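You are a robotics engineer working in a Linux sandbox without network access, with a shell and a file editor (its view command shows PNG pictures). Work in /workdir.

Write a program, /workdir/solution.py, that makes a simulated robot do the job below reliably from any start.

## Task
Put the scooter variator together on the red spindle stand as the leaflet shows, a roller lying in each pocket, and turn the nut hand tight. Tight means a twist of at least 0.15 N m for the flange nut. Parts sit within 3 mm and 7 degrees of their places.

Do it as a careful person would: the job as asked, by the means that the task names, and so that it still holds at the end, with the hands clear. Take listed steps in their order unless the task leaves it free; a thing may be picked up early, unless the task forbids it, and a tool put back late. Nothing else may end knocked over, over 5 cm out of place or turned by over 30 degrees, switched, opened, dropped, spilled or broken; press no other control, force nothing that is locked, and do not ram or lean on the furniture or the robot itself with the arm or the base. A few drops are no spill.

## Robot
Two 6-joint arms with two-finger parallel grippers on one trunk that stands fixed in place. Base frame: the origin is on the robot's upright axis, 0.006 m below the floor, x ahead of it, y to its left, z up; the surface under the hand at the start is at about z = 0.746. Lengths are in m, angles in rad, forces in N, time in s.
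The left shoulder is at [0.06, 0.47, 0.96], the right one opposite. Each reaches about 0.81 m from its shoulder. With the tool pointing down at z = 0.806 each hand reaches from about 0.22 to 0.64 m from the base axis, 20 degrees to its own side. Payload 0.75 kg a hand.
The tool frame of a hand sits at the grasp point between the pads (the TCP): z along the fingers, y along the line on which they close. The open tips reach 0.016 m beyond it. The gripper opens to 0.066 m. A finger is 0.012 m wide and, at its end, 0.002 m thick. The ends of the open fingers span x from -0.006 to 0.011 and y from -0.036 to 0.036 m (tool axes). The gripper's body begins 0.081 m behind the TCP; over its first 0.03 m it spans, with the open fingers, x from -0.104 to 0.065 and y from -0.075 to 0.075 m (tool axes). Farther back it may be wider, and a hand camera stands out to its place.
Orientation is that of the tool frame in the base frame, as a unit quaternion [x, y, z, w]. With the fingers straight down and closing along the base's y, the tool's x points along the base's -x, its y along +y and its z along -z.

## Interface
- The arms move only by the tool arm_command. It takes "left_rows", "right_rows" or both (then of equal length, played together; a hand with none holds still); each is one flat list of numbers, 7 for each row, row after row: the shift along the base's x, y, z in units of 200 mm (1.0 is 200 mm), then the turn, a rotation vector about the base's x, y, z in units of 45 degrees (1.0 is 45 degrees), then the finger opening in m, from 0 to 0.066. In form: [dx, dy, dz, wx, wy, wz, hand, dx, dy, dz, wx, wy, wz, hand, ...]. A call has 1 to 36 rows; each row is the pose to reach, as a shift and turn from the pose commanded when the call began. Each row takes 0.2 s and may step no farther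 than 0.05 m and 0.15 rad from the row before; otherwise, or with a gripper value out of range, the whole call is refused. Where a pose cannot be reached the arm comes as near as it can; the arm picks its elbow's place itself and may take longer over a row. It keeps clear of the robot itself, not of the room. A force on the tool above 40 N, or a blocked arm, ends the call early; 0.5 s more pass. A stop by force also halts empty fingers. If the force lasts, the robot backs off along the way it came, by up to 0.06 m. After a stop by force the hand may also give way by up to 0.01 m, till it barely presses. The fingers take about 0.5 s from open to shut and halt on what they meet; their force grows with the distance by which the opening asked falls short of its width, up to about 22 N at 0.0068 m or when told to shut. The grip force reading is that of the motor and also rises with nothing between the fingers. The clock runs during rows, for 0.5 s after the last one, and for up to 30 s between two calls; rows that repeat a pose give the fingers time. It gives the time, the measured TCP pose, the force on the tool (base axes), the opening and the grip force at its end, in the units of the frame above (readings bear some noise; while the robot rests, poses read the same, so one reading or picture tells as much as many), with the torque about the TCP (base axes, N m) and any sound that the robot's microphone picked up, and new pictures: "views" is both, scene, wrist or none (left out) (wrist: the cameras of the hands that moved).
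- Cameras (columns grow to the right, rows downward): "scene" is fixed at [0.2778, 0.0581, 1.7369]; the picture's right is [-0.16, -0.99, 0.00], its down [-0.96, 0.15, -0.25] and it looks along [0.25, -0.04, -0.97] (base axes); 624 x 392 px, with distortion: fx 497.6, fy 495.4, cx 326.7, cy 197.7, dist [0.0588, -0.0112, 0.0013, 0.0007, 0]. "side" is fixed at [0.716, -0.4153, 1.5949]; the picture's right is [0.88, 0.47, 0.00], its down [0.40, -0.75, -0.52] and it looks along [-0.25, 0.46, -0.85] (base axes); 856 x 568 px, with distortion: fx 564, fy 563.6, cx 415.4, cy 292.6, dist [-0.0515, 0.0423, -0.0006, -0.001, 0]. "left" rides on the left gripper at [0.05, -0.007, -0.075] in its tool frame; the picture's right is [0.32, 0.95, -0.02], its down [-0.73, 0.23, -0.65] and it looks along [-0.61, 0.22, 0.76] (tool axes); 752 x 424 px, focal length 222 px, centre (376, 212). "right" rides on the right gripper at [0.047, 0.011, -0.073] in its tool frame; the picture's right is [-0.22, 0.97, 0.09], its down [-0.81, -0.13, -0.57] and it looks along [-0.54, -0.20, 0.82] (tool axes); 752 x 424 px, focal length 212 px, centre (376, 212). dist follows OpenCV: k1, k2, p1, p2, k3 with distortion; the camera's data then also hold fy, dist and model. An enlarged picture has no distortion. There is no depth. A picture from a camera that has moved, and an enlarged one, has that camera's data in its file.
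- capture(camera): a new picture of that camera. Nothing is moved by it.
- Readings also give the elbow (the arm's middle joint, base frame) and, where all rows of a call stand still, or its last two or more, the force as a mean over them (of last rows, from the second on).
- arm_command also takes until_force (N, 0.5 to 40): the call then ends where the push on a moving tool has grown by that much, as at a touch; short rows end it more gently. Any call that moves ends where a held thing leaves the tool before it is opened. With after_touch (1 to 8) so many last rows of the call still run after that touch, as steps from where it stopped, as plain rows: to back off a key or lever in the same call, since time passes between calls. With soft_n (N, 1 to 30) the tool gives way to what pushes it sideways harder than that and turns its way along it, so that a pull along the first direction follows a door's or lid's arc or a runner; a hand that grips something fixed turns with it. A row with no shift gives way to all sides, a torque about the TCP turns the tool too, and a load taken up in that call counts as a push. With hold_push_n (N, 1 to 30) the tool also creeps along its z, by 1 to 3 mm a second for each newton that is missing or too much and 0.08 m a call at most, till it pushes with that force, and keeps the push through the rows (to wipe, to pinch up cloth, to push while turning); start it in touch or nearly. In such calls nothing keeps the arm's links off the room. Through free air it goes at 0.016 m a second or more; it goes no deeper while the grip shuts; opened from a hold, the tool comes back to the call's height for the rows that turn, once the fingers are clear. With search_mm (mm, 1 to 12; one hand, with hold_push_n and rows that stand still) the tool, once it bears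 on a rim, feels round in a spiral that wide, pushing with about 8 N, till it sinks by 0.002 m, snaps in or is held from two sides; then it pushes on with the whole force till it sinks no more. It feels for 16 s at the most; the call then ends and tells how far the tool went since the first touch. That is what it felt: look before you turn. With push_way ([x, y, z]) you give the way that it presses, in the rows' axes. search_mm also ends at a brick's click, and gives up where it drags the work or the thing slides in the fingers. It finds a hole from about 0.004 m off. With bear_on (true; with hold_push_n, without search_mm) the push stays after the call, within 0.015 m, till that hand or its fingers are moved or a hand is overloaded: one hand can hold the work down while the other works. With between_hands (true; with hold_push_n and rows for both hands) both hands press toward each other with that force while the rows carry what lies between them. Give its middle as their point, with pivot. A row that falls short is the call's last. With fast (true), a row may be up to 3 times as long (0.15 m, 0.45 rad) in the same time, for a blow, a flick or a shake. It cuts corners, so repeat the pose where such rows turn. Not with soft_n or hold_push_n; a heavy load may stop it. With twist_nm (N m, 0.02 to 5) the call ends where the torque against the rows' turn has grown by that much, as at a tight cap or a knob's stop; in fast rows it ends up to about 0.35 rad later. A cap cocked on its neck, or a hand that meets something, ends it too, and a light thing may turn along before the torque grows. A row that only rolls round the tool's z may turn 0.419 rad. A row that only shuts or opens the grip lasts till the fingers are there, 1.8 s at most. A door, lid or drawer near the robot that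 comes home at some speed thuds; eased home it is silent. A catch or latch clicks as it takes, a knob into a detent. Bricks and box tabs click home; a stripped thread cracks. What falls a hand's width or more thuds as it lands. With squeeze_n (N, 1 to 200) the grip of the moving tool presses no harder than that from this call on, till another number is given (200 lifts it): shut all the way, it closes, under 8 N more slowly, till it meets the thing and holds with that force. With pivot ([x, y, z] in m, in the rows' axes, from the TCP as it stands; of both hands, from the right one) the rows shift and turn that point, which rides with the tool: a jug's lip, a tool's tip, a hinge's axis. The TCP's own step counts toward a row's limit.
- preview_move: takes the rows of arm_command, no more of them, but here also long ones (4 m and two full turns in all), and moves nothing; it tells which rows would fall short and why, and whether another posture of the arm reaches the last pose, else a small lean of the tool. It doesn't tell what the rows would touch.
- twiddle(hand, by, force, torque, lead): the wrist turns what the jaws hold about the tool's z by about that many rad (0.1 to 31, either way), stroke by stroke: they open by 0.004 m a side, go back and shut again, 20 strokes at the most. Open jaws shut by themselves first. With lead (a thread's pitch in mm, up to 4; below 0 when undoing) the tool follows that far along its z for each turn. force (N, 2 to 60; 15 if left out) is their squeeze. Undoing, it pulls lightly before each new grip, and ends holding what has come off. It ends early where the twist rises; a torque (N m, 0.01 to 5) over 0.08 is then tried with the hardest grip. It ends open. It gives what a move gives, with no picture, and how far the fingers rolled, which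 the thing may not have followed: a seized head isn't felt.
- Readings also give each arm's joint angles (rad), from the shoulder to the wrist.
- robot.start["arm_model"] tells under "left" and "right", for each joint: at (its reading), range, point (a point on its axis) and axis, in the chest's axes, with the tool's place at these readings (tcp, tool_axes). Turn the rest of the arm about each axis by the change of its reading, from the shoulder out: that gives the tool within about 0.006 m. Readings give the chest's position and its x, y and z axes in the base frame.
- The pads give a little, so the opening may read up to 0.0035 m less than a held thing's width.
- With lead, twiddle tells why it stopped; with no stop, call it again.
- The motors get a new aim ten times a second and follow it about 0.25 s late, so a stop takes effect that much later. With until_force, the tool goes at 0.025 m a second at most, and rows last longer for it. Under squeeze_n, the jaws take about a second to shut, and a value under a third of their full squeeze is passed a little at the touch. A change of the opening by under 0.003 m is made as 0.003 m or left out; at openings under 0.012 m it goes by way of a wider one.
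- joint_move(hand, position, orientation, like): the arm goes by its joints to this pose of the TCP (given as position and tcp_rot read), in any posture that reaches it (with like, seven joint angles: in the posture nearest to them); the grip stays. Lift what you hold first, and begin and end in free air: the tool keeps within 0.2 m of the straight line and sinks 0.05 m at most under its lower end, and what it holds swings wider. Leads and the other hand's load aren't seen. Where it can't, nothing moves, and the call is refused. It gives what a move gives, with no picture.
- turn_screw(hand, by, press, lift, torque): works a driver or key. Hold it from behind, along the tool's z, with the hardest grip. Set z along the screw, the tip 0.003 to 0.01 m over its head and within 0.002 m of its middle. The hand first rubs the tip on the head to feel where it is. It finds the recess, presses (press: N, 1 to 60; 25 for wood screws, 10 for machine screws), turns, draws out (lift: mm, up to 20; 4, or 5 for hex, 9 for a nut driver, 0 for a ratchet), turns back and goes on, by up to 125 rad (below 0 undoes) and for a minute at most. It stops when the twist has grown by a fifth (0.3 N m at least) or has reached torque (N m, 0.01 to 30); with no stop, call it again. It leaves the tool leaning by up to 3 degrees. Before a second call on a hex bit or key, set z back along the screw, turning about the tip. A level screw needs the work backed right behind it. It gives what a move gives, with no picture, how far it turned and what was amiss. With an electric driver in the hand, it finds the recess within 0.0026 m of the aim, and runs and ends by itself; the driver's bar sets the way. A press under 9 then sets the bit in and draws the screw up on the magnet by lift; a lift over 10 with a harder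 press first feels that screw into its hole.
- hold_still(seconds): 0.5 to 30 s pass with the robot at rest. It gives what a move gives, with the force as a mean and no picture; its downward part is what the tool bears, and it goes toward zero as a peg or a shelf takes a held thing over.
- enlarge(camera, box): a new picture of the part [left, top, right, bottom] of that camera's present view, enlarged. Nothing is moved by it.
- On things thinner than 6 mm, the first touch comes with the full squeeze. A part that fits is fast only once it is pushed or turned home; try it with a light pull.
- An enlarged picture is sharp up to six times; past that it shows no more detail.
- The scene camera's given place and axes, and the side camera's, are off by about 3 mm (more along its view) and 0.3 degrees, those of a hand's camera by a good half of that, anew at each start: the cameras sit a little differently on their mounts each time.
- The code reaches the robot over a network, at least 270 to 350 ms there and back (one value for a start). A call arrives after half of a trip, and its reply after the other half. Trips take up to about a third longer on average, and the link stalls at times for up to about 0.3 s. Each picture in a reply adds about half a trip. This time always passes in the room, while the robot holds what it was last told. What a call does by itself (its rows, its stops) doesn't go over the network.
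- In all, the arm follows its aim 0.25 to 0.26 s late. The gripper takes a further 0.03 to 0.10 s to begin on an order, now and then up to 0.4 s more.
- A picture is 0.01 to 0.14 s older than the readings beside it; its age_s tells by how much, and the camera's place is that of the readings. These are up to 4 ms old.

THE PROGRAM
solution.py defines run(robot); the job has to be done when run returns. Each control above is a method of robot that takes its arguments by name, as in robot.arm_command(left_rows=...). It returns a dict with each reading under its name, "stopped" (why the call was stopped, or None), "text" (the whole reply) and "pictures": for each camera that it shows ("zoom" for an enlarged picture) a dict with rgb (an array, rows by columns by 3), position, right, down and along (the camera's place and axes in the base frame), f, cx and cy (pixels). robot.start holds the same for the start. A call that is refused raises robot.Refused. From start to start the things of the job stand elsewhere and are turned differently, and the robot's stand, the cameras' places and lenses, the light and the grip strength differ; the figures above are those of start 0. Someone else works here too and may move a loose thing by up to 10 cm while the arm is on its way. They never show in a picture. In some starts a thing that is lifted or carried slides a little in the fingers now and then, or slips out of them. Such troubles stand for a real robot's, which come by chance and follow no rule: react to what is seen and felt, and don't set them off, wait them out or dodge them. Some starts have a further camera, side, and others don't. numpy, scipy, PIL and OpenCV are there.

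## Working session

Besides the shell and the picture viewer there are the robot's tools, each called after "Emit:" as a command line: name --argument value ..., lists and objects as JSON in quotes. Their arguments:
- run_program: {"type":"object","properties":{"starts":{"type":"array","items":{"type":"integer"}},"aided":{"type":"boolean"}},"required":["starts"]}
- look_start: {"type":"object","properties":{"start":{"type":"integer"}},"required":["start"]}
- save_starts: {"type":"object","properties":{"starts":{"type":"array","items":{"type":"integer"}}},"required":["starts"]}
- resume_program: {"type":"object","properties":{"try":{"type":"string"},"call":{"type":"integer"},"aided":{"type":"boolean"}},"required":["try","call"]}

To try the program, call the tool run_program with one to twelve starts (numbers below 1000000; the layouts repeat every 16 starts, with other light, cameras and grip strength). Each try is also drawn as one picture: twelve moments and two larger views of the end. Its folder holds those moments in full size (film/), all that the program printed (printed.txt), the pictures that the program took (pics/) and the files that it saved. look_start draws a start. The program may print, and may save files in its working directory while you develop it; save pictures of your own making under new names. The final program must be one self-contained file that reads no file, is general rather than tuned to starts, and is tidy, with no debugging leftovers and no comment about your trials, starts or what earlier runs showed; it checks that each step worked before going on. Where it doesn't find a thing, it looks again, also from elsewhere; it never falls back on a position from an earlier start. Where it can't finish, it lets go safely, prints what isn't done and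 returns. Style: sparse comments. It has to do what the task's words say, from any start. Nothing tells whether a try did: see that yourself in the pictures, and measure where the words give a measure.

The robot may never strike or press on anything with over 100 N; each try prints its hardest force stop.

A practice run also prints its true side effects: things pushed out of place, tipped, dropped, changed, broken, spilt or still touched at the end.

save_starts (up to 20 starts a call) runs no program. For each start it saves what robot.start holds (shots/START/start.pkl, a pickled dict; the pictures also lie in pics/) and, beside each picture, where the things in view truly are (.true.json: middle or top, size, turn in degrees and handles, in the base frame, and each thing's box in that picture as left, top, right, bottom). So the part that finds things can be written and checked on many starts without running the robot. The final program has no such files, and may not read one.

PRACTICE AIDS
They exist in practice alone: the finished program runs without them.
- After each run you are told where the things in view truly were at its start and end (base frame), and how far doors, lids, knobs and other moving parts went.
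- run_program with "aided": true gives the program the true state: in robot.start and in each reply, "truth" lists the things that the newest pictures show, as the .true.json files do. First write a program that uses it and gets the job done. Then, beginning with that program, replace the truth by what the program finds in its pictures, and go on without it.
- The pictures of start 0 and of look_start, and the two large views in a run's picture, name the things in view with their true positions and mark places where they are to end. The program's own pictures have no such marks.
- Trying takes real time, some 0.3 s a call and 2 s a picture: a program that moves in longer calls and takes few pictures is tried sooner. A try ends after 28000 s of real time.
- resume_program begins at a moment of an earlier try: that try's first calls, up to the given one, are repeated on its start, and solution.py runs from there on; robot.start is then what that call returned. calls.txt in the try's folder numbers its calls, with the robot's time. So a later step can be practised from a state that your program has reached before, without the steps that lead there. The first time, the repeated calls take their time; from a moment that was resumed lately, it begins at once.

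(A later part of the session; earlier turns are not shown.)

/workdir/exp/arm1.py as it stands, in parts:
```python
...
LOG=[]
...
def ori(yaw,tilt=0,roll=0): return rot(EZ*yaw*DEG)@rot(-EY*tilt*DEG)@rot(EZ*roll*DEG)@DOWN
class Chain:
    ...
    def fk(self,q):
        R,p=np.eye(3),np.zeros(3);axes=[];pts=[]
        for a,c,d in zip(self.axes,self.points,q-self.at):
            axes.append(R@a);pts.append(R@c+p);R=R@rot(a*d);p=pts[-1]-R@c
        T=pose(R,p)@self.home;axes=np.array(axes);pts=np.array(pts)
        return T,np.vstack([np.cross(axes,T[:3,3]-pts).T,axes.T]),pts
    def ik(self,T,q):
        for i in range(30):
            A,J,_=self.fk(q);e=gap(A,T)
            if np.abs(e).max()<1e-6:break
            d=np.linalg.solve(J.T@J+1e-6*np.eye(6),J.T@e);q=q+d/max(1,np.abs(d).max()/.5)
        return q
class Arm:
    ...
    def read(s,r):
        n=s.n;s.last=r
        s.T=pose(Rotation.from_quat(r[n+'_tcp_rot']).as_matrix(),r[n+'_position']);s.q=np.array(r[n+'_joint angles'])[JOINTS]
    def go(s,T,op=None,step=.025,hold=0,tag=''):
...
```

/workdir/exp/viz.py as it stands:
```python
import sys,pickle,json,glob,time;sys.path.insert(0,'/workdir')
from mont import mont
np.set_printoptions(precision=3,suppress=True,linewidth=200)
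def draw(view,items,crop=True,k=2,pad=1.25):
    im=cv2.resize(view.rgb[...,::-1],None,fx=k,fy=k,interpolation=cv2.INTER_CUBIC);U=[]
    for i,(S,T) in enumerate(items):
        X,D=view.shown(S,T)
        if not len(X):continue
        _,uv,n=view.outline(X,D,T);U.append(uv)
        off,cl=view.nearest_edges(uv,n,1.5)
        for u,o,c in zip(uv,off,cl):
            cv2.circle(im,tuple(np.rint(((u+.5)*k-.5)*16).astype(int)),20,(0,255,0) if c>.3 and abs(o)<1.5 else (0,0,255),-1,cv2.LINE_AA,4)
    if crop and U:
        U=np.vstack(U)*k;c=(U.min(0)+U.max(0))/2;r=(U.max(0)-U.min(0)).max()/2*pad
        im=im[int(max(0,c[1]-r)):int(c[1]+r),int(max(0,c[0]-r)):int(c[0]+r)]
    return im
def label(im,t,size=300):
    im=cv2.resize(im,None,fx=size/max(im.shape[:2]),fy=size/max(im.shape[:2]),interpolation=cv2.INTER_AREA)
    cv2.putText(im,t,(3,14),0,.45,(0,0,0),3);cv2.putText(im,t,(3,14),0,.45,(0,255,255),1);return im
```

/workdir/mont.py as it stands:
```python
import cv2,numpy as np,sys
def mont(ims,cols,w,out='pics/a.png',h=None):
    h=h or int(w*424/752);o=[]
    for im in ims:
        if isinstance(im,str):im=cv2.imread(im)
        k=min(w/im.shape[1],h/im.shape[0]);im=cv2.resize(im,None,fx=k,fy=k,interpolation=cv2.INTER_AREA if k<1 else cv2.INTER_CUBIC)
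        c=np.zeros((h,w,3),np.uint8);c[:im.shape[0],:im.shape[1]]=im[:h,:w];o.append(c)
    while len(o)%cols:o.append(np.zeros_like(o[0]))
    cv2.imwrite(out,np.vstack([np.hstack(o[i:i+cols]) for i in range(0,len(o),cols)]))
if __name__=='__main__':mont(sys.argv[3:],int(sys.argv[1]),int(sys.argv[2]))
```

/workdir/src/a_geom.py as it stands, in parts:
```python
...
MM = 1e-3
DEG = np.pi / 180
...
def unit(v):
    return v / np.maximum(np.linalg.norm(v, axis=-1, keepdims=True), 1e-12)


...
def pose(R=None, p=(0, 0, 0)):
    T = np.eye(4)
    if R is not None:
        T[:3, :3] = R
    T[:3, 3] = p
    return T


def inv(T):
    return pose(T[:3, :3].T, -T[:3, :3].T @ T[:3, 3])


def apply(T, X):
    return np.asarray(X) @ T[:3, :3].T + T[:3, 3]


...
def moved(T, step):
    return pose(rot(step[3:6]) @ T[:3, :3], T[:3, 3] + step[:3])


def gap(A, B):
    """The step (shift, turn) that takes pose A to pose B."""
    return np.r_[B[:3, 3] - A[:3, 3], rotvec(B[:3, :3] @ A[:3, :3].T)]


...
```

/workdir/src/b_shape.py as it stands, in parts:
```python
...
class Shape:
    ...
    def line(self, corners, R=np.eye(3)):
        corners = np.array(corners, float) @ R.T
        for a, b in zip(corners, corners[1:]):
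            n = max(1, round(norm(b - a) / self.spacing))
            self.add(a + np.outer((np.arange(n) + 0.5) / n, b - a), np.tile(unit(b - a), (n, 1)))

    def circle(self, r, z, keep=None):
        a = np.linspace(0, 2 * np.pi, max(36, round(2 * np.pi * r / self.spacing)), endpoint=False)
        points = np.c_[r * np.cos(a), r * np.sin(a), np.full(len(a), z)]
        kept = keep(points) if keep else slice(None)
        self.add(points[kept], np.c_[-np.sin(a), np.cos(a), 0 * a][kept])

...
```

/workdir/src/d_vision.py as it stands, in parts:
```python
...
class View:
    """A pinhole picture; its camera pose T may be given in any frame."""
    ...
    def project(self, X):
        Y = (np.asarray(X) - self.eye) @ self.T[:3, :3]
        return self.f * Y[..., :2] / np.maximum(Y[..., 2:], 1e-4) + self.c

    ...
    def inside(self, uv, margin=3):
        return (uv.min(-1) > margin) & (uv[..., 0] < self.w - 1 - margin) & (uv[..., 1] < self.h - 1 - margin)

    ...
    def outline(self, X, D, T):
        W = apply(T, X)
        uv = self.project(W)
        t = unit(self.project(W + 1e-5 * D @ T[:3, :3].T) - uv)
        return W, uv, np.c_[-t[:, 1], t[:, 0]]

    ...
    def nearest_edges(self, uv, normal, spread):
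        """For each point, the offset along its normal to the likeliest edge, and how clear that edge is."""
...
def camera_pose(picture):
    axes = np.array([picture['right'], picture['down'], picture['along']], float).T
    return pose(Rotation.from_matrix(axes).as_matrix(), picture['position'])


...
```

View /workdir/pics/a.png

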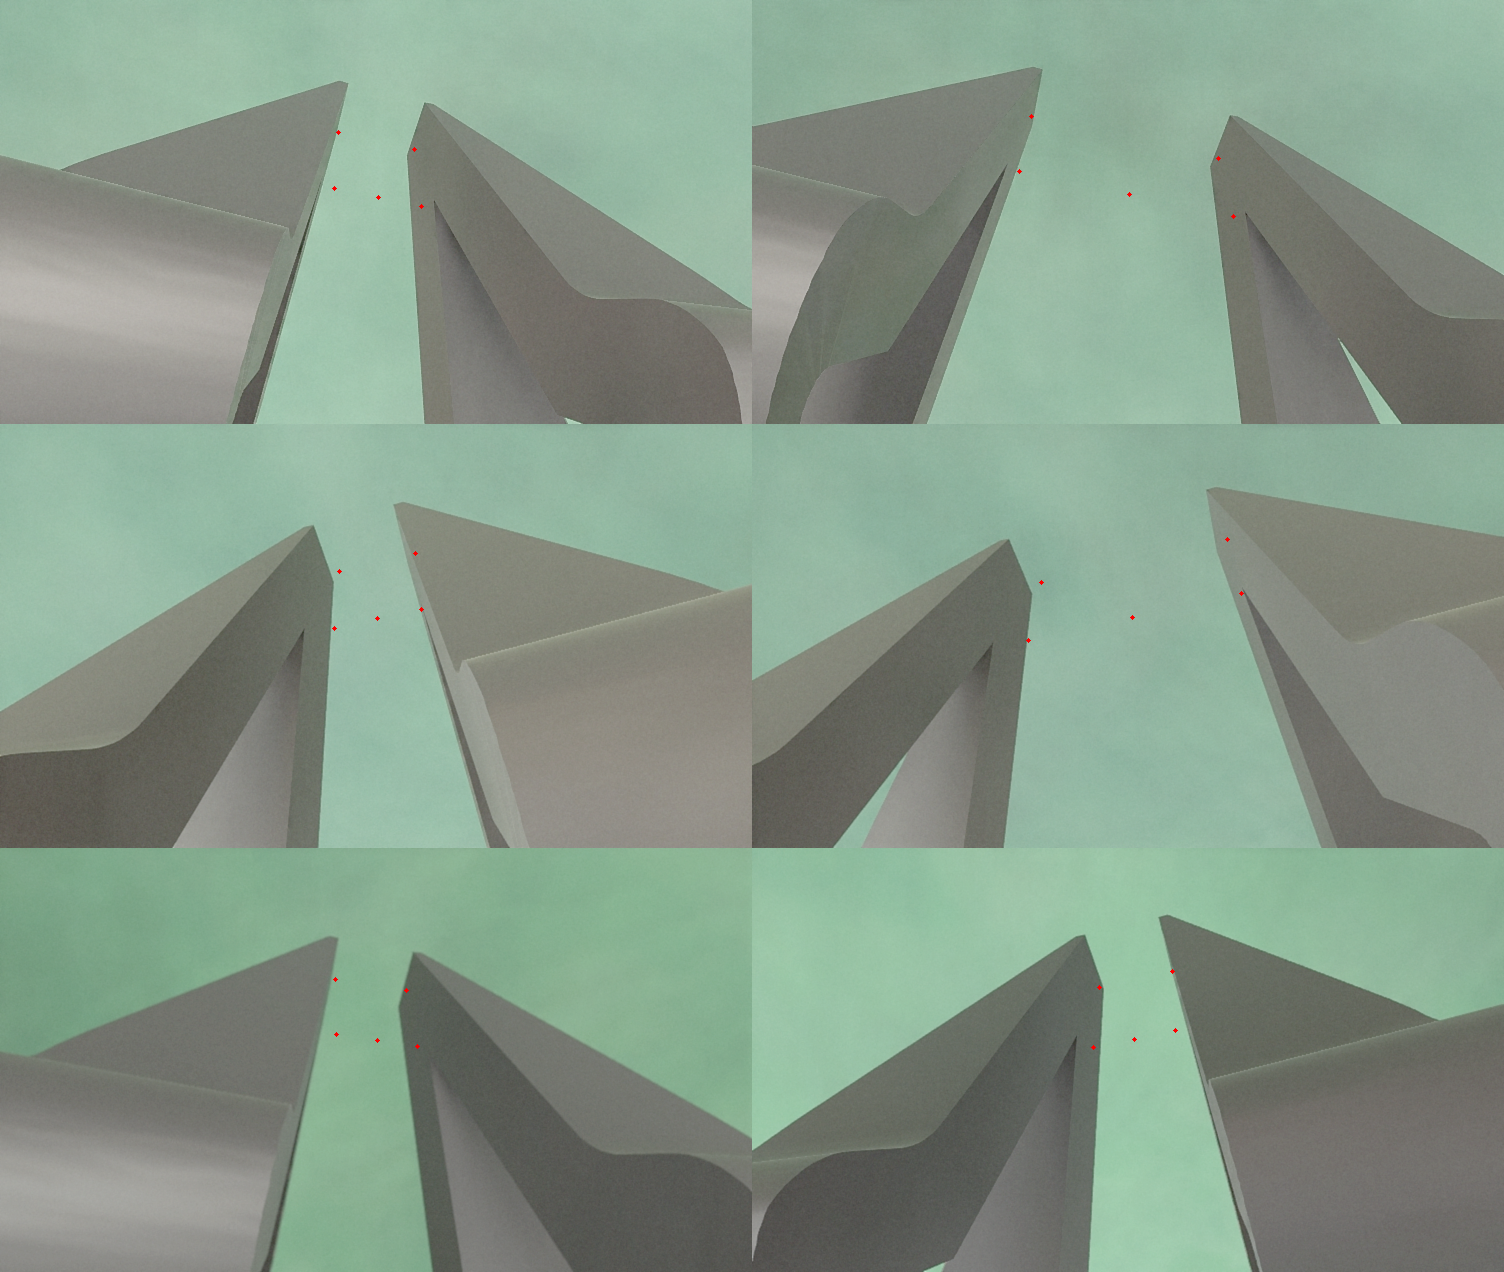

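```bash
cd /workdir && export OMP_NUM_THREADS=1 OPENBLAS_NUM_THREADS=1 && cat > exp/f1.py <<'EOF'
for f in ('src/a_geom.py','src/b_shape.py','src/c_parts.py','src/d_vision.py','exp/arm1.py','exp/viz.py'):exec(open(f).read())
from scipy.optimize import least_squares
np.set_printoptions(precision=2)
E=pickle.load(open('exp/fingers.pkl','rb'))
M={}
for e in E:M.setdefault((e['s'],e['cam']),[]).append(inv(e['T'])@camera_pose(e['p']))
M={k:moved(v[0],np.mean([gap(v[0],x) for x in v],0)) for k,v in M.items()};keys=list(M)
for e in E:e['v']=View(e['p'],M[e['s'],e['cam']])
# hand picked: picture index, side, pixel
pts={'A':[(0,-1,347,83),(0,1,425,102),(1,-1,290,69),(1,1,478,115),(3,-1,314,101),(3,1,394,80),(4,-1,257,115),(4,1,455,66)],
'B':[(0,1,407,155),(1,1,459,166),(1,-1,282,118),(3,-1,333,158),(4,-1,280,170),(4,1,465,125)],
'Ao':[(0,-1,339,81),(0,1,433,104),(1,-1,282,67),(1,1,487,117),(3,-1,305,103),(3,1,403,78),(4,-1,248,117),(4,1,464,63)],
'W':[(0,1,434,201),(1,1,494,212),(1,-1,255,165),(3,-1,304,204),(4,-1,241,218),(4,1,489,162)],
'N':[(0,1,585,296),(1,1,676,316),(1,-1,165,219),(3,-1,122,322),(4,-1,38,343),(4,1,596,219)]}
for k,o in pts.items():
    f=lambda x:np.ravel([E[i]['v'].project(np.array([x[0],sg*(x[1]+E[i]['w']*500),x[2]])*MM)-(u,v) for i,sg,u,v in o])
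    r=least_squares(f,[0,0,0]);print(k,r.x,r.fun.std())
st,L=pickle.load(open('exp/cal1.pkl','rb'))
for n in('left','right'):
    K=Chain(st,n);g=np.array([gap(K.fk(e['q'])[0],e['mv']['T']) for e in L if e['cam']==n])*1e3
    print(g.mean(0),g.std(0),g[12:].std(0))
print(st['arm_model']['left'])
EOF
python3 exp/f1.py
```

```text
A [ 9.58 -0.43 13.06] 3.934124109563573
B [ 1.01 -0.76 11.72] 4.814728034499211
Ao [ 9.79  0.82 12.62] 3.9088980844488317
W [ 4.23  1.   -5.18] 5.035510844427269
N [ 19.44   5.04 -38.92] 12.358711361401774
[-0.38 -0.33 -0.19 -0.15  0.2  -0.32] [0.35 0.29 0.32 1.09 0.97 0.98] [0.38 0.33 0.33 1.07 1.1  0.8 ]
[-0.21 -0.17 -0.12  0.16  0.   -0.78] [0.18 0.23 0.26 0.88 0.98 0.82] [0.18 0.2  0.31 0.87 0.77 0.83]
{'at': [0.89204, 0.20857, 0.0, 1.33867, 0.00175, 1.60884, 0.88785], 'range': [[-3.05433, 3.05433], [-1.81514, 1.22173], [0.0, 0.0], [0.03491, 3.10669], [-3.05433, 3.05433], [-1.8326, 2.19911], [-3.05433, 3.05433]], 'point': [[0.06, 0.47, -0.0481], [0.06, 0.47, 0.0], [0.06, 0.47, 0.0], [0.1356, 0.3763, 0.2812], [0.2611, 0.2207, 0.2859], [0.3239, 0.1429, 0.2883], [0.3228, 0.144, 0.1835]], 'axis': [[0.0, 0.0, -1.0], [0.7783, 0.6279, 0.0], [0.0, 0.0, 0.0], [0.7783, 0.6279, 0.0], [-0.6277, 0.7781, -0.0236], [0.7783, 0.6278, -0.0018], [0.0105, -0.0102, 0.9999]], 'slides': [False, False, False, False, False, False, False], 'tcp': [0.3219, 0.1449, 0.0885], 'tool_axes': [[-0.9999, 0.0033, 0.0097], [0.0034, 0.9999, 0.0101], [-0.0097, 0.0102, -0.9999]]}
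```

```bash
cd /workdir && export OMP_NUM_THREADS=1 OPENBLAS_NUM_THREADS=1 && cat > exp/c3.py <<'EOF'
for f in ('src/a_geom.py','src/b_shape.py','src/c_parts.py','src/d_vision.py','exp/arm1.py','exp/viz.py'):exec(open(f).read())
np.set_printoptions(precision=2)
for s in (1,12):
  st,L=pickle.load(open(f'exp/cal{s}.pkl','rb'))
  for n in('left','right'):
    K=Chain(st,n);E=[e for e in L if e['cam']==n and e['tag'] in('small','held') and e['score']>.6]
    M=inv(E[0]['mv']['T'])@E[0]['C']
    for name,f in (('cam',lambda e:e['C']),('fk',lambda e:K.fk(e['q'])[0]@M),('read',lambda e:e['mv']['T']@M),('mix',lambda e:pose(K.fk(e['q'])[0][:3,:3],(K.fk(e['q'])[0][:3,3]+e['mv']['T'][:3,3])/2)@M)):
        W=[f(e)@inv(e['C'])@e['T'] for e in E]
        print(s,n,name,np.std([gap(W[0],w) for w in W],0)*1e3)
print(np.array([e['q'] for e in E]).tolist()[:6])
print(st['pictures']['left']['position'],st['pictures']['left']['right'],st['left_position'],st['left_tcp_rot'])
EOF
python3 exp/c3.py
```

```text
1 left cam [0.18 0.17 0.17 0.28 0.8  0.27]
1 left fk [0.51 0.51 0.57 0.87 1.26 0.95]
1 left read [0.27 0.28 0.33 0.88 0.99 0.71]
1 left mix [0.38 0.39 0.45 0.87 1.26 0.95]
1 right cam [0.63 0.49 0.16 0.72 0.7  0.44]
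1 right fk [0.73 0.43 0.57 0.7  1.06 0.81]
1 right read [0.6  0.42 0.2  0.83 0.78 0.82]
1 right mix [0.69 0.39 0.43 0.7  1.06 0.81]
12 left cam [0.18 0.18 0.16 0.16 0.26 0.23]
12 left fk [0.55 0.56 0.5  1.27 1.28 0.82]
12 left read [0.33 0.4  0.18 0.98 1.01 0.92]
12 left mix [0.44 0.46 0.39 1.27 1.28 0.82]
12 right cam [0.84 0.64 0.25 0.75 0.77 0.56]
12 right fk [0.94 0.89 0.47 1.21 0.81 1.32]
12 right read [0.94 0.67 0.3  1.2  1.1  0.79]
12 right mix [0.94 0.78 0.36 1.21 0.81 1.32]
[[0.812, 0.564, 1.431, -0.002, 1.201, 0.038], [0.812, 0.588, 1.401, 0.0, 1.203, 0.037], [0.815, 0.579, 1.396, -0.003, 1.211, 0.042], [0.817, 0.604, 1.372, 0.0, 1.22, 0.044], [0.822, 0.604, 1.332, 0.003, 1.248, 0.047], [0.834, 0.593, 1.391, 0.0, 1.208, 0.059]]
[0.34 0.14 1.04] [-0.21  0.97  0.09] [0.3873, 0.1512, 0.9686] [0.002, 1.0, 0.005, -0.008]
```

```bash
cd /workdir && export OMP_NUM_THREADS=1 OPENBLAS_NUM_THREADS=1 && cat > exp/f2.py <<'EOF'
for f in ('src/a_geom.py','src/b_shape.py','src/c_parts.py','src/d_vision.py','exp/arm1.py','exp/viz.py'):exec(open(f).read())
from scipy.optimize import least_squares
np.set_printoptions(precision=2)
E=pickle.load(open('exp/fingers.pkl','rb'))
M={}
for e in E:M.setdefault((e['s'],e['cam']),[]).append(inv(e['T'])@camera_pose(e['p']))
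M={k:moved(v[0],np.mean([gap(v[0],x) for x in v],0)) for k,v in M.items()};keys=list(M)
for e in E:e['v']=View(e['p'],M[e['s'],e['cam']]);e['c']=keys.index((e['s'],e['cam']))
# A(x,y,z) B(x,y,z) Ao(x,y) near(x,y@-28) far(x,y@-28) outer(x,y@-20)
p0=np.array([9.58,-.43,13.06, 1.,-.5,12, 9.79,.82, 17.4,3.9, -6,3.9, 16,24])
def lines(p):
    A=p[0:3];B=p[3:6];Ao=np.r_[p[6:8],p[2]]
    return [(A,B),(A,np.r_[p[8:10],-28]),(B,np.r_[p[10:12],-28]),(Ao,np.r_[p[12:14],-18])]
def model(p,w):
    X=[];D=[]
    for sg in(1,-1):
        for a,b in lines(p):
            t=np.linspace(.06,.94,16)[:,None];X.append((a+(b-a)*t+[0,w*500,0])*[1,sg,1]*MM);D.append(np.tile(unit((b-a)*[1,sg,1]),(16,1)))
    return np.vstack(X),np.vstack(D)
v=E[1]['v'];w=E[1]['w']
def online(i,sg,a,b,uv):
    U=E[i]['v'].project((np.array([a,b])+[0,E[i]['w']*500,0])*[1,sg,1]*MM);t=unit(U[1]-U[0]);d=np.array(uv)-U[0];return t[0]*d[1]-t[1]*d[0]
obs=[(0,1,2,425,423),(0,-1,2,257,423),(1,1,2,489,423),(1,-1,2,175,423),(3,-1,2,318,423),(4,-1,2,251,423),(4,1,2,569,423),(0,1,3,751,308),(0,-1,3,75,164),(1,1,3,751,273),(1,-1,3,0,126),(3,-1,3,0,285),(4,-1,3,0,256),(4,1,3,751,114),(3,1,3,680,152)]
r=least_squares(lambda x:[online(i,sg,*lines(np.r_[p0[:10],x])[l],(u,v)) for i,sg,l,u,v in obs],p0[10:]);print(r.x,r.fun);p0[10:]=r.x
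NP=len(p0);x=np.r_[p0,np.zeros(6*8+24)]
def pts(x,i):
    e=E[i];X,D=model(x[:NP],e['w']+x[NP+48+i]*MM);c=x[NP+6*e['c']:][:6]*[MM,MM,MM,DEG,DEG,DEG]
    return X,D,e['v'].T@inv(moved(e['v'].T,c))
for sp in (12,10,8,6,5,4,3,2,1.5,1.5):
    O=[]
    for i,e in enumerate(E):
        W,uv,n=e['v'].outline(*pts(x,i));off,cl=e['v'].nearest_edges(uv,n,sp);w=cl*e['v'].inside(uv)/(1+(off/sp/.8)**2)**2
        O.append((uv+n*off[:,None],n,np.sqrt(w)))
    def res(x):
        r=[]
        for i,(U,n,w) in enumerate(O):
            X,D,T=pts(x,i);r.append(((E[i]['v'].project(apply(T,X))-U)*n).sum(1)*w/sp)
        return np.r_[np.concatenate(r),(x[NP:NP+48].reshape(8,6)/[1.2,1.2,1.2,.15,.15,.15]).ravel(),x[NP+48:]/.3]
    x=least_squares(res,x,max_nfev=3).x
    print(sp,x[:NP],np.mean([o[2] for o in O]))
print(x[NP:NP+48].reshape(8,6),x[NP+48:],x[NP+48:]+[e['w']*1e3 for e in E])
ims=[]
for i in (0,1,2,4,19,22):
    e=E[i];im=np.ascontiguousarray((np.sqrt(e['v'].rgb[...,::-1]/255.)*255).astype(np.uint8))
    for u,w in zip(e['v'].outline(*pts(x,i))[1],O[i][2]):cv2.circle(im,tuple(np.rint(u).astype(int)),2,(0,0,255) if w<.5 else (255,0,0),-1)
    ims.append(im)
mont(ims,2,600)
EOF
python3 exp/f2.py
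```

```text
[-14.84   3.75  16.11  14.33] [ 5.89  5.71 10.76  1.21 11.71 10.56 11.33  6.17  4.1   5.18  0.28  9.12  4.99  4.9   2.77]
12 [  9.25  -0.2   15.63  -0.6   -0.21  15.02   8.21   2.1   17.04   4.16 -16.81   4.4   15.22  16.53] 0.61122304
10 [  9.01  -0.09  16.08  -1.23  -0.14  15.79   7.98   2.37  16.9    4.37 -17.15   4.39  15.3   16.72] 0.7490816
8 [  8.7   -0.05  16.18  -1.36  -0.13  15.95   8.2    2.08  16.96   4.48 -17.33   4.4   15.33  16.78] 0.7890897
6 [  8.44  -0.03  16.3   -1.4   -0.13  16.05   8.36   1.74  16.98   4.56 -17.42   4.4   15.25  16.93] 0.8117006
5 [  8.36  -0.03  16.39  -1.46  -0.12  16.17   8.33   1.75  16.93   4.64 -17.48   4.4   15.23  16.99] 0.8129239
4 [  8.33  -0.03  16.45  -1.51  -0.11  16.27   8.3    1.78  16.86   4.73 -17.52   4.41  15.21  17.04] 0.805006
3 [  8.3   -0.02  16.52  -1.55  -0.1   16.34   8.27   1.78  16.83   4.76 -17.52   4.4   15.2   17.06] 0.7933809
2 [  8.26  -0.01  16.61  -1.58  -0.1   16.41   8.24   1.79  16.81   4.78 -17.52   4.39  15.2   17.07] 0.76906997
1.5 [  8.25  -0.01  16.63  -1.59  -0.1   16.41   8.23   1.79  16.81   4.78 -17.48   4.38  15.2   17.07] 0.7501573
1.5 [  8.24  -0.01  16.64  -1.6   -0.1   16.42   8.22   1.79  16.8    4.78 -17.48   4.37  15.2   17.08] 0.7524812
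[[ 1.32  0.13 -1.92  0.01 -0.07  0.03]
 [-0.91  1.46  1.86 -0.04  0.09 -0.02]
 [ 0.07 -0.1   0.23  0.01  0.03  0.08]
 [-0.13 -0.61 -0.31 -0.09 -0.02 -0.18]
 [ 0.45 -0.03  1.25 -0.03  0.15 -0.03]
 [-2.18  0.52  0.47 -0.12 -0.17 -0.02]
 [ 1.02  0.8   1.31  0.09 -0.06 -0.14]
 [ 0.37  0.46 -2.87  0.03  0.04 -0.05]] [-0.13 -0.27 -0.07 -0.16 -0.01  0.13  0.43 -0.15  0.02 -0.12  0.13 -0.03 -0.06  0.04  0.07 -0.    0.03  0.07  0.14  0.16  0.01  0.03  0.01 -0.24] [12.37 30.33 65.83 12.34 30.39 66.03 12.23 29.45 65.42 12.08 30.13 66.07 12.24 30.34 66.07 12.   30.03 66.07 11.64 29.66 65.71 11.83 29.81 65.76]
```

View /workdir/pics/a.png

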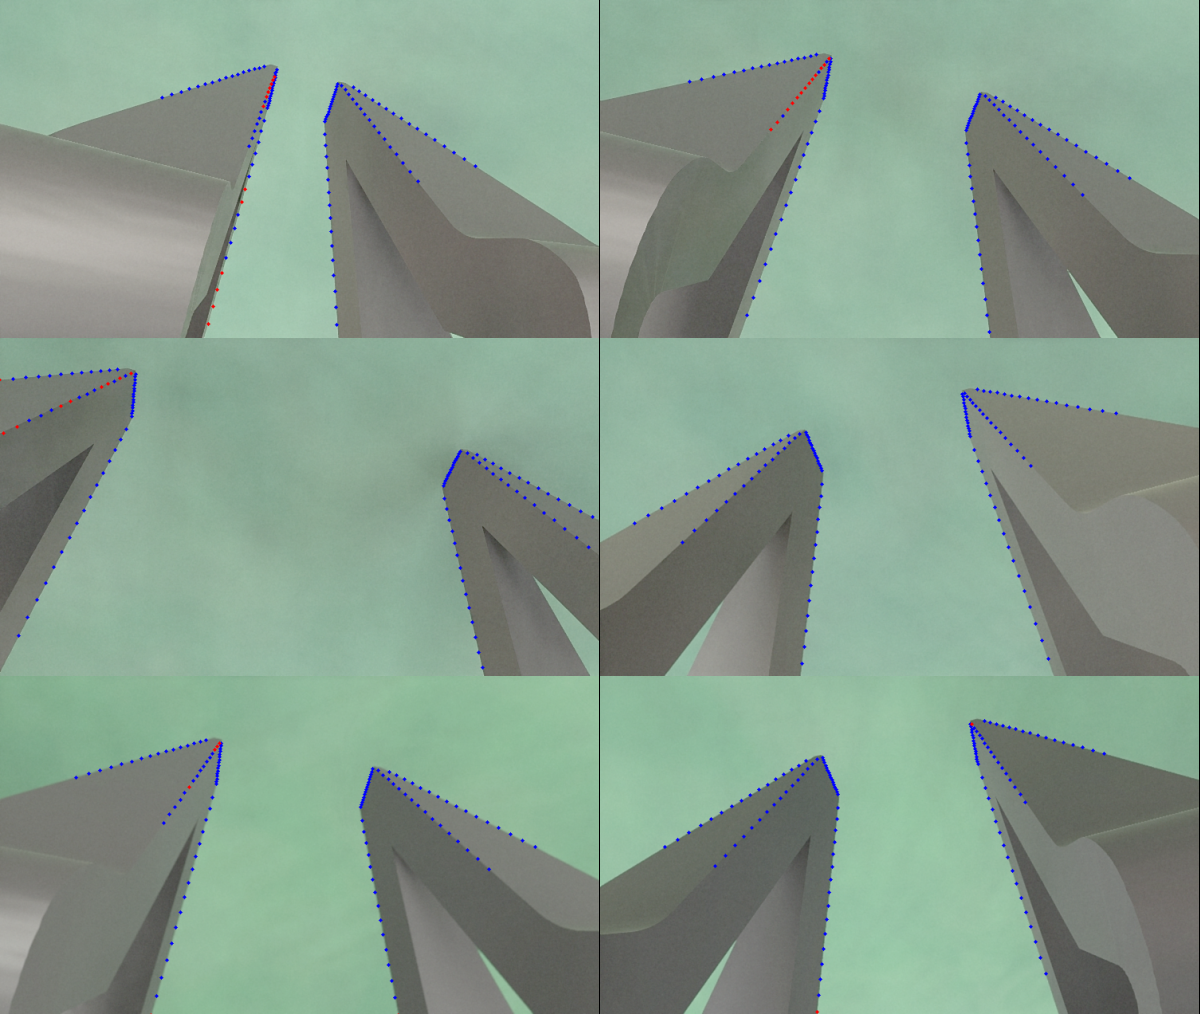

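```bash
cd /workdir && cat src/{a_geom,b_shape,c_parts,d_vision}.py exp/arm1.py - > solution.py <<'EOF'
def main(robot):
    arms=[Arm(robot,'left'),Arm(robot,'right')]
    park={a.n:pose(ori(-sg*60),[0.18,sg*0.24,1.0]) for a,sg in zip(arms,(1,-1))}
    for a in arms:a.go(park[a.n])
    def raw(a,qa,tag,rows=1):
        Q=a.K.fk(qa)[0]
        row=[float(x) for x in np.r_[gap(a.aim,Q)/([.2]*3+[np.pi/4]*3),a.op]]
        r=robot.arm_command(**{a.n+'_rows':row*rows});a.aim=Q;a.read(r);a.qa=qa
        LOG.append(dict(n=a.n,qa=qa,q=a.q,qi=a.K.ik(a.T,a.q),tag=tag,F=r[a.n+'_force'],M=r[a.n+'_moment'],t=r['time']))
    for a,sg in zip(arms,(1,-1)):
        a.go(pose(ori(-sg*60),[0.33,0,0.95]));a.go(pose(ori(-sg*60),[0.33,0,0.86]))
        q0=a.qa.copy();amp=np.array([1.5,4,-4,1.5,2.5,1.5])*1e-3
        for k in list(range(0,10))+list(range(10,-10,-1))+list(range(-10,11)):raw(a,q0+amp*k,'fine')
        for k in (5,0,-5,-10,-5,0,5,10,-10,10,0,-10,0,10):
            raw(a,q0+amp*k,'coarse');raw(a,q0+amp*k,'wait',2)
        a.go(pose(ori(-sg*60),[0.33,0,0.95]));a.go(park[a.n])
EOF
```

```text
(no output)
```

Emit:
run_program --starts '[1,8,3]'

```text
start 1: the program ran to its end; ended at 195 s after 170 calls; force stops 0; side effects: none; picture: runs/008_start1/film.png
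truly, at the start (base frame, m): spindle stand middle [0.502, 0.022, 0.781], turned -9.0 degrees; drive boss middle [0.585, 0.181, 0.762], turned -77.0 degrees; sliding sheave middle [0.41, 0.323, 0.763], turned 12.0 degrees; blue roller middle [0.421, -0.147, 0.754], turned -96.0 degrees; blue roller middle [0.412, -0.201, 0.754], turned -91.0 degrees; blue roller middle [0.495, -0.188, 0.754], turned -114.0 degrees; blue roller middle [0.468, -0.214, 0.754], turned -110.0 degrees; blue roller middle [0.536, -0.183, 0.754], turned -101.0 degrees; blue roller middle [0.5, -0.233, 0.754], turned 91.0 degrees; ramp plate middle [0.577, 0.303, 0.752], turned 129.0 degrees; slide piece middle [0.446, -0.318, 0.753], turned -35.0 degrees; slide piece middle [0.514, -0.331, 0.753], turned 10.0 degrees; slide piece middle [0.522, -0.15, 0.753], turned 126.0 degrees; spacer middle [0.429, 0.226, 0.749], turned -5.0 degrees; flange nut middle [0.494, 0.211, 0.75], turned -76.0 degrees; roller board middle [0.471, -0.246, 0.741], turned -101.0 degrees
truly, at the end (base frame, m): spindle stand middle [0.502, 0.022, 0.781], turned -9.0 degrees; drive boss middle [0.585, 0.181, 0.762], turned -77.0 degrees; sliding sheave middle [0.41, 0.323, 0.763], turned 12.0 degrees; blue roller middle [0.421, -0.147, 0.754], turned -96.0 degrees; blue roller middle [0.412, -0.201, 0.754], turned -91.0 degrees; blue roller middle [0.495, -0.188, 0.754], turned -114.0 degrees; blue roller middle [0.468, -0.214, 0.754], turned -110.0 degrees; blue roller middle [0.536, -0.183, 0.754], turned -101.0 degrees; blue roller middle [0.5, -0.233, 0.754], turned 91.0 degrees; ramp plate middle [0.577, 0.303, 0.752], turned 129.0 degrees; slide piece middle [0.446, -0.318, 0.753], turned -35.0 degrees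; slide piece middle [0.514, -0.331, 0.753], turned 10.0 degrees; slide piece middle [0.522, -0.15, 0.753], turned 126.0 degrees; spacer middle [0.429, 0.226, 0.749], turned -5.0 degrees; flange nut middle [0.494, 0.211, 0.75], turned -76.0 degrees; roller board middle [0.471, -0.246, 0.741], turned -101.0 degrees

start 8: the program ran to its end; ended at 203 s after 170 calls; force stops 0; side effects: none; picture: runs/008_start8/film.png
truly, at the start (base frame, m): spindle stand middle [0.501, 0.046, 0.782], turned 2.0 degrees; drive boss middle [0.482, 0.164, 0.762], turned -121.0 degrees; sliding sheave middle [0.443, 0.29, 0.768], turned 100.0 degrees; blue roller middle [0.432, -0.111, 0.754], turned -106.0 degrees; blue roller middle [0.43, -0.157, 0.754], turned 105.0 degrees; blue roller middle [0.481, -0.114, 0.754], turned 73.0 degrees; blue roller middle [0.442, -0.188, 0.754], turned 73.0 degrees; blue roller middle [0.512, -0.126, 0.755], turned 86.0 degrees; blue roller middle [0.52, -0.169, 0.754], turned 88.0 degrees; ramp plate middle [0.611, 0.345, 0.752], turned -97.0 degrees; slide piece middle [0.472, -0.263, 0.753], turned -143.0 degrees; slide piece middle [0.421, -0.24, 0.753], turned -164.0 degrees; slide piece middle [0.525, -0.23, 0.753], turned 19.0 degrees; spacer middle [0.549, 0.244, 0.749], turned -123.0 degrees; flange nut middle [0.547, 0.204, 0.75], turned -80.0 degrees; roller board middle [0.46, -0.189, 0.741], turned -94.0 degrees
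truly, at the end (base frame, m): spindle stand middle [0.501, 0.046, 0.782], turned 2.0 degrees; drive boss middle [0.482, 0.164, 0.762], turned -121.0 degrees; sliding sheave middle [0.443, 0.29, 0.768], turned 100.0 degrees; blue roller middle [0.432, -0.111, 0.754], turned -106.0 degrees; blue roller middle [0.43, -0.157, 0.754], turned 105.0 degrees; blue roller middle [0.481, -0.114, 0.754], turned 73.0 degrees; blue roller middle [0.442, -0.188, 0.754], turned 73.0 degrees; blue roller middle [0.512, -0.126, 0.755], turned 86.0 degrees; blue roller middle [0.52, -0.169, 0.754], turned 88.0 degrees; ramp plate middle [0.611, 0.345, 0.752], turned -97.0 degrees; slide piece middle [0.472, -0.263, 0.753], turned -143.0 degrees; slide piece middle [0.421, -0.24, 0.753], turned -164.0 degrees; slide piece middle [0.525, -0.23, 0.753], turned 19.0 degrees; spacer middle [0.549, 0.244, 0.749], turned -123.0 degrees; flange nut middle [0.547, 0.204, 0.75], turned -80.0 degrees; roller board middle [0.46, -0.189, 0.741], turned -94.0 degrees

start 3: the program ran to its end; ended at 198 s after 170 calls; force stops 0; side effects: none; picture: runs/008_start3/film.png
truly, at the start (base frame, m): spindle stand middle [0.513, 0.083, 0.779], turned -177.0 degrees; drive boss middle [0.634, 0.226, 0.759], turned -8.0 degrees; sliding sheave middle [0.458, 0.371, 0.765], turned 40.0 degrees; blue roller middle [0.496, -0.104, 0.751], turned 70.0 degrees; blue roller middle [0.463, -0.136, 0.751], turned 86.0 degrees; blue roller middle [0.528, -0.095, 0.751], turned -105.0 degrees; blue roller middle [0.531, -0.174, 0.751], turned -91.0 degrees; blue roller middle [0.591, -0.138, 0.751], turned 85.0 degrees; blue roller middle [0.564, -0.157, 0.751], turned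 -126.0 degrees; ramp plate middle [0.645, 0.375, 0.749], turned -150.0 degrees; slide piece middle [0.558, -0.279, 0.75], turned 162.0 degrees; slide piece middle [0.454, -0.188, 0.75], turned -12.0 degrees; slide piece middle [0.455, -0.069, 0.75], turned -57.0 degrees; spacer middle [0.449, 0.271, 0.747], turned -14.0 degrees; flange nut middle [0.537, 0.237, 0.748], turned -7.0 degrees; sheave board middle [0.539, 0.294, 0.738], turned -102.0 degrees
truly, at the end (base frame, m): spindle stand middle [0.513, 0.083, 0.779], turned -177.0 degrees; drive boss middle [0.634, 0.226, 0.759], turned -8.0 degrees; sliding sheave middle [0.458, 0.371, 0.765], turned 40.0 degrees; blue roller middle [0.496, -0.104, 0.751], turned 70.0 degrees; blue roller middle [0.463, -0.136, 0.751], turned 86.0 degrees; blue roller middle [0.528, -0.095, 0.751], turned -105.0 degrees; blue roller middle [0.531, -0.174, 0.751], turned -91.0 degrees; blue roller middle [0.591, -0.138, 0.751], turned 85.0 degrees; blue roller middle [0.564, -0.157, 0.751], turned -126.0 degrees; ramp plate middle [0.645, 0.375, 0.749], turned -150.0 degrees; slide piece middle [0.558, -0.279, 0.75], turned 162.0 degrees; slide piece middle [0.454, -0.188, 0.75], turned -12.0 degrees; slide piece middle [0.455, -0.069, 0.75], turned -57.0 degrees; spacer middle [0.449, 0.271, 0.747], turned -14.0 degrees; flange nut middle [0.537, 0.237, 0.748], turned -7.0 degrees; roller board middle [0.526, -0.165, 0.739], turned -107.0 degrees
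```

```bash
cd /workdir && python3 -c "import matplotlib; print(matplotlib.__version__)"; cat > exp/h1.py <<'EOF'
import pickle,numpy as np,cv2,sys
sys.path.insert(0,'.')
from mont import mont
ims=[]
for s,n in ((1,'left'),(8,'right'),(3,'left'),(3,'right')):
    st,L=pickle.load(open(f'runs/008_start{s}/log.pkl','rb'))
    E=[e for e in L if e['n']==n and e['tag'] in('fine','coarse','wait')]
    for j in range(6):
        im=np.full((260,260,3),255,np.uint8);q0=E[0]['qa'][j];R=max(abs(e['qa'][j]-q0) for e in E)*1.1;m=np.mean([e['qi'][j] for e in E])
        P=lambda e:(int(130+(e['qa'][j]-q0)/R*130),int(130-((e['qi'][j]+e['q'][j])/2-m)/R*130))
        for g in np.arange(-.05,.05,.005):
            k=int(130+g/R*130);cv2.line(im,(k,0),(k,260),(230,230,230));cv2.line(im,(0,k),(260,k),(230,230,230))
        for a,b in zip(E,E[1:]):
            c={'fine':(255,0,0),'coarse':(0,150,0),'wait':(0,0,255)}[b['tag']]
            if b['tag']!='coarse':cv2.line(im,P(a),P(b),c)
            cv2.circle(im,P(b),2,c,-1)
        cv2.putText(im,f'{s}{n[0]} j{j} bias {(q0-m)*1e3:.1f}',(3,14),0,.45,(0,0,0));ims.append(im)
mont(ims,6,260,h=260)
EOF
python3 exp/h1.py
```

```text
Traceback (most recent call last):
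  File "<string>", line 1, in <module>
    import matplotlib; print(matplotlib.__version__)
    ^^^^^^^^^^^^^^^^^
ModuleNotFoundError: No module named 'matplotlib'
```

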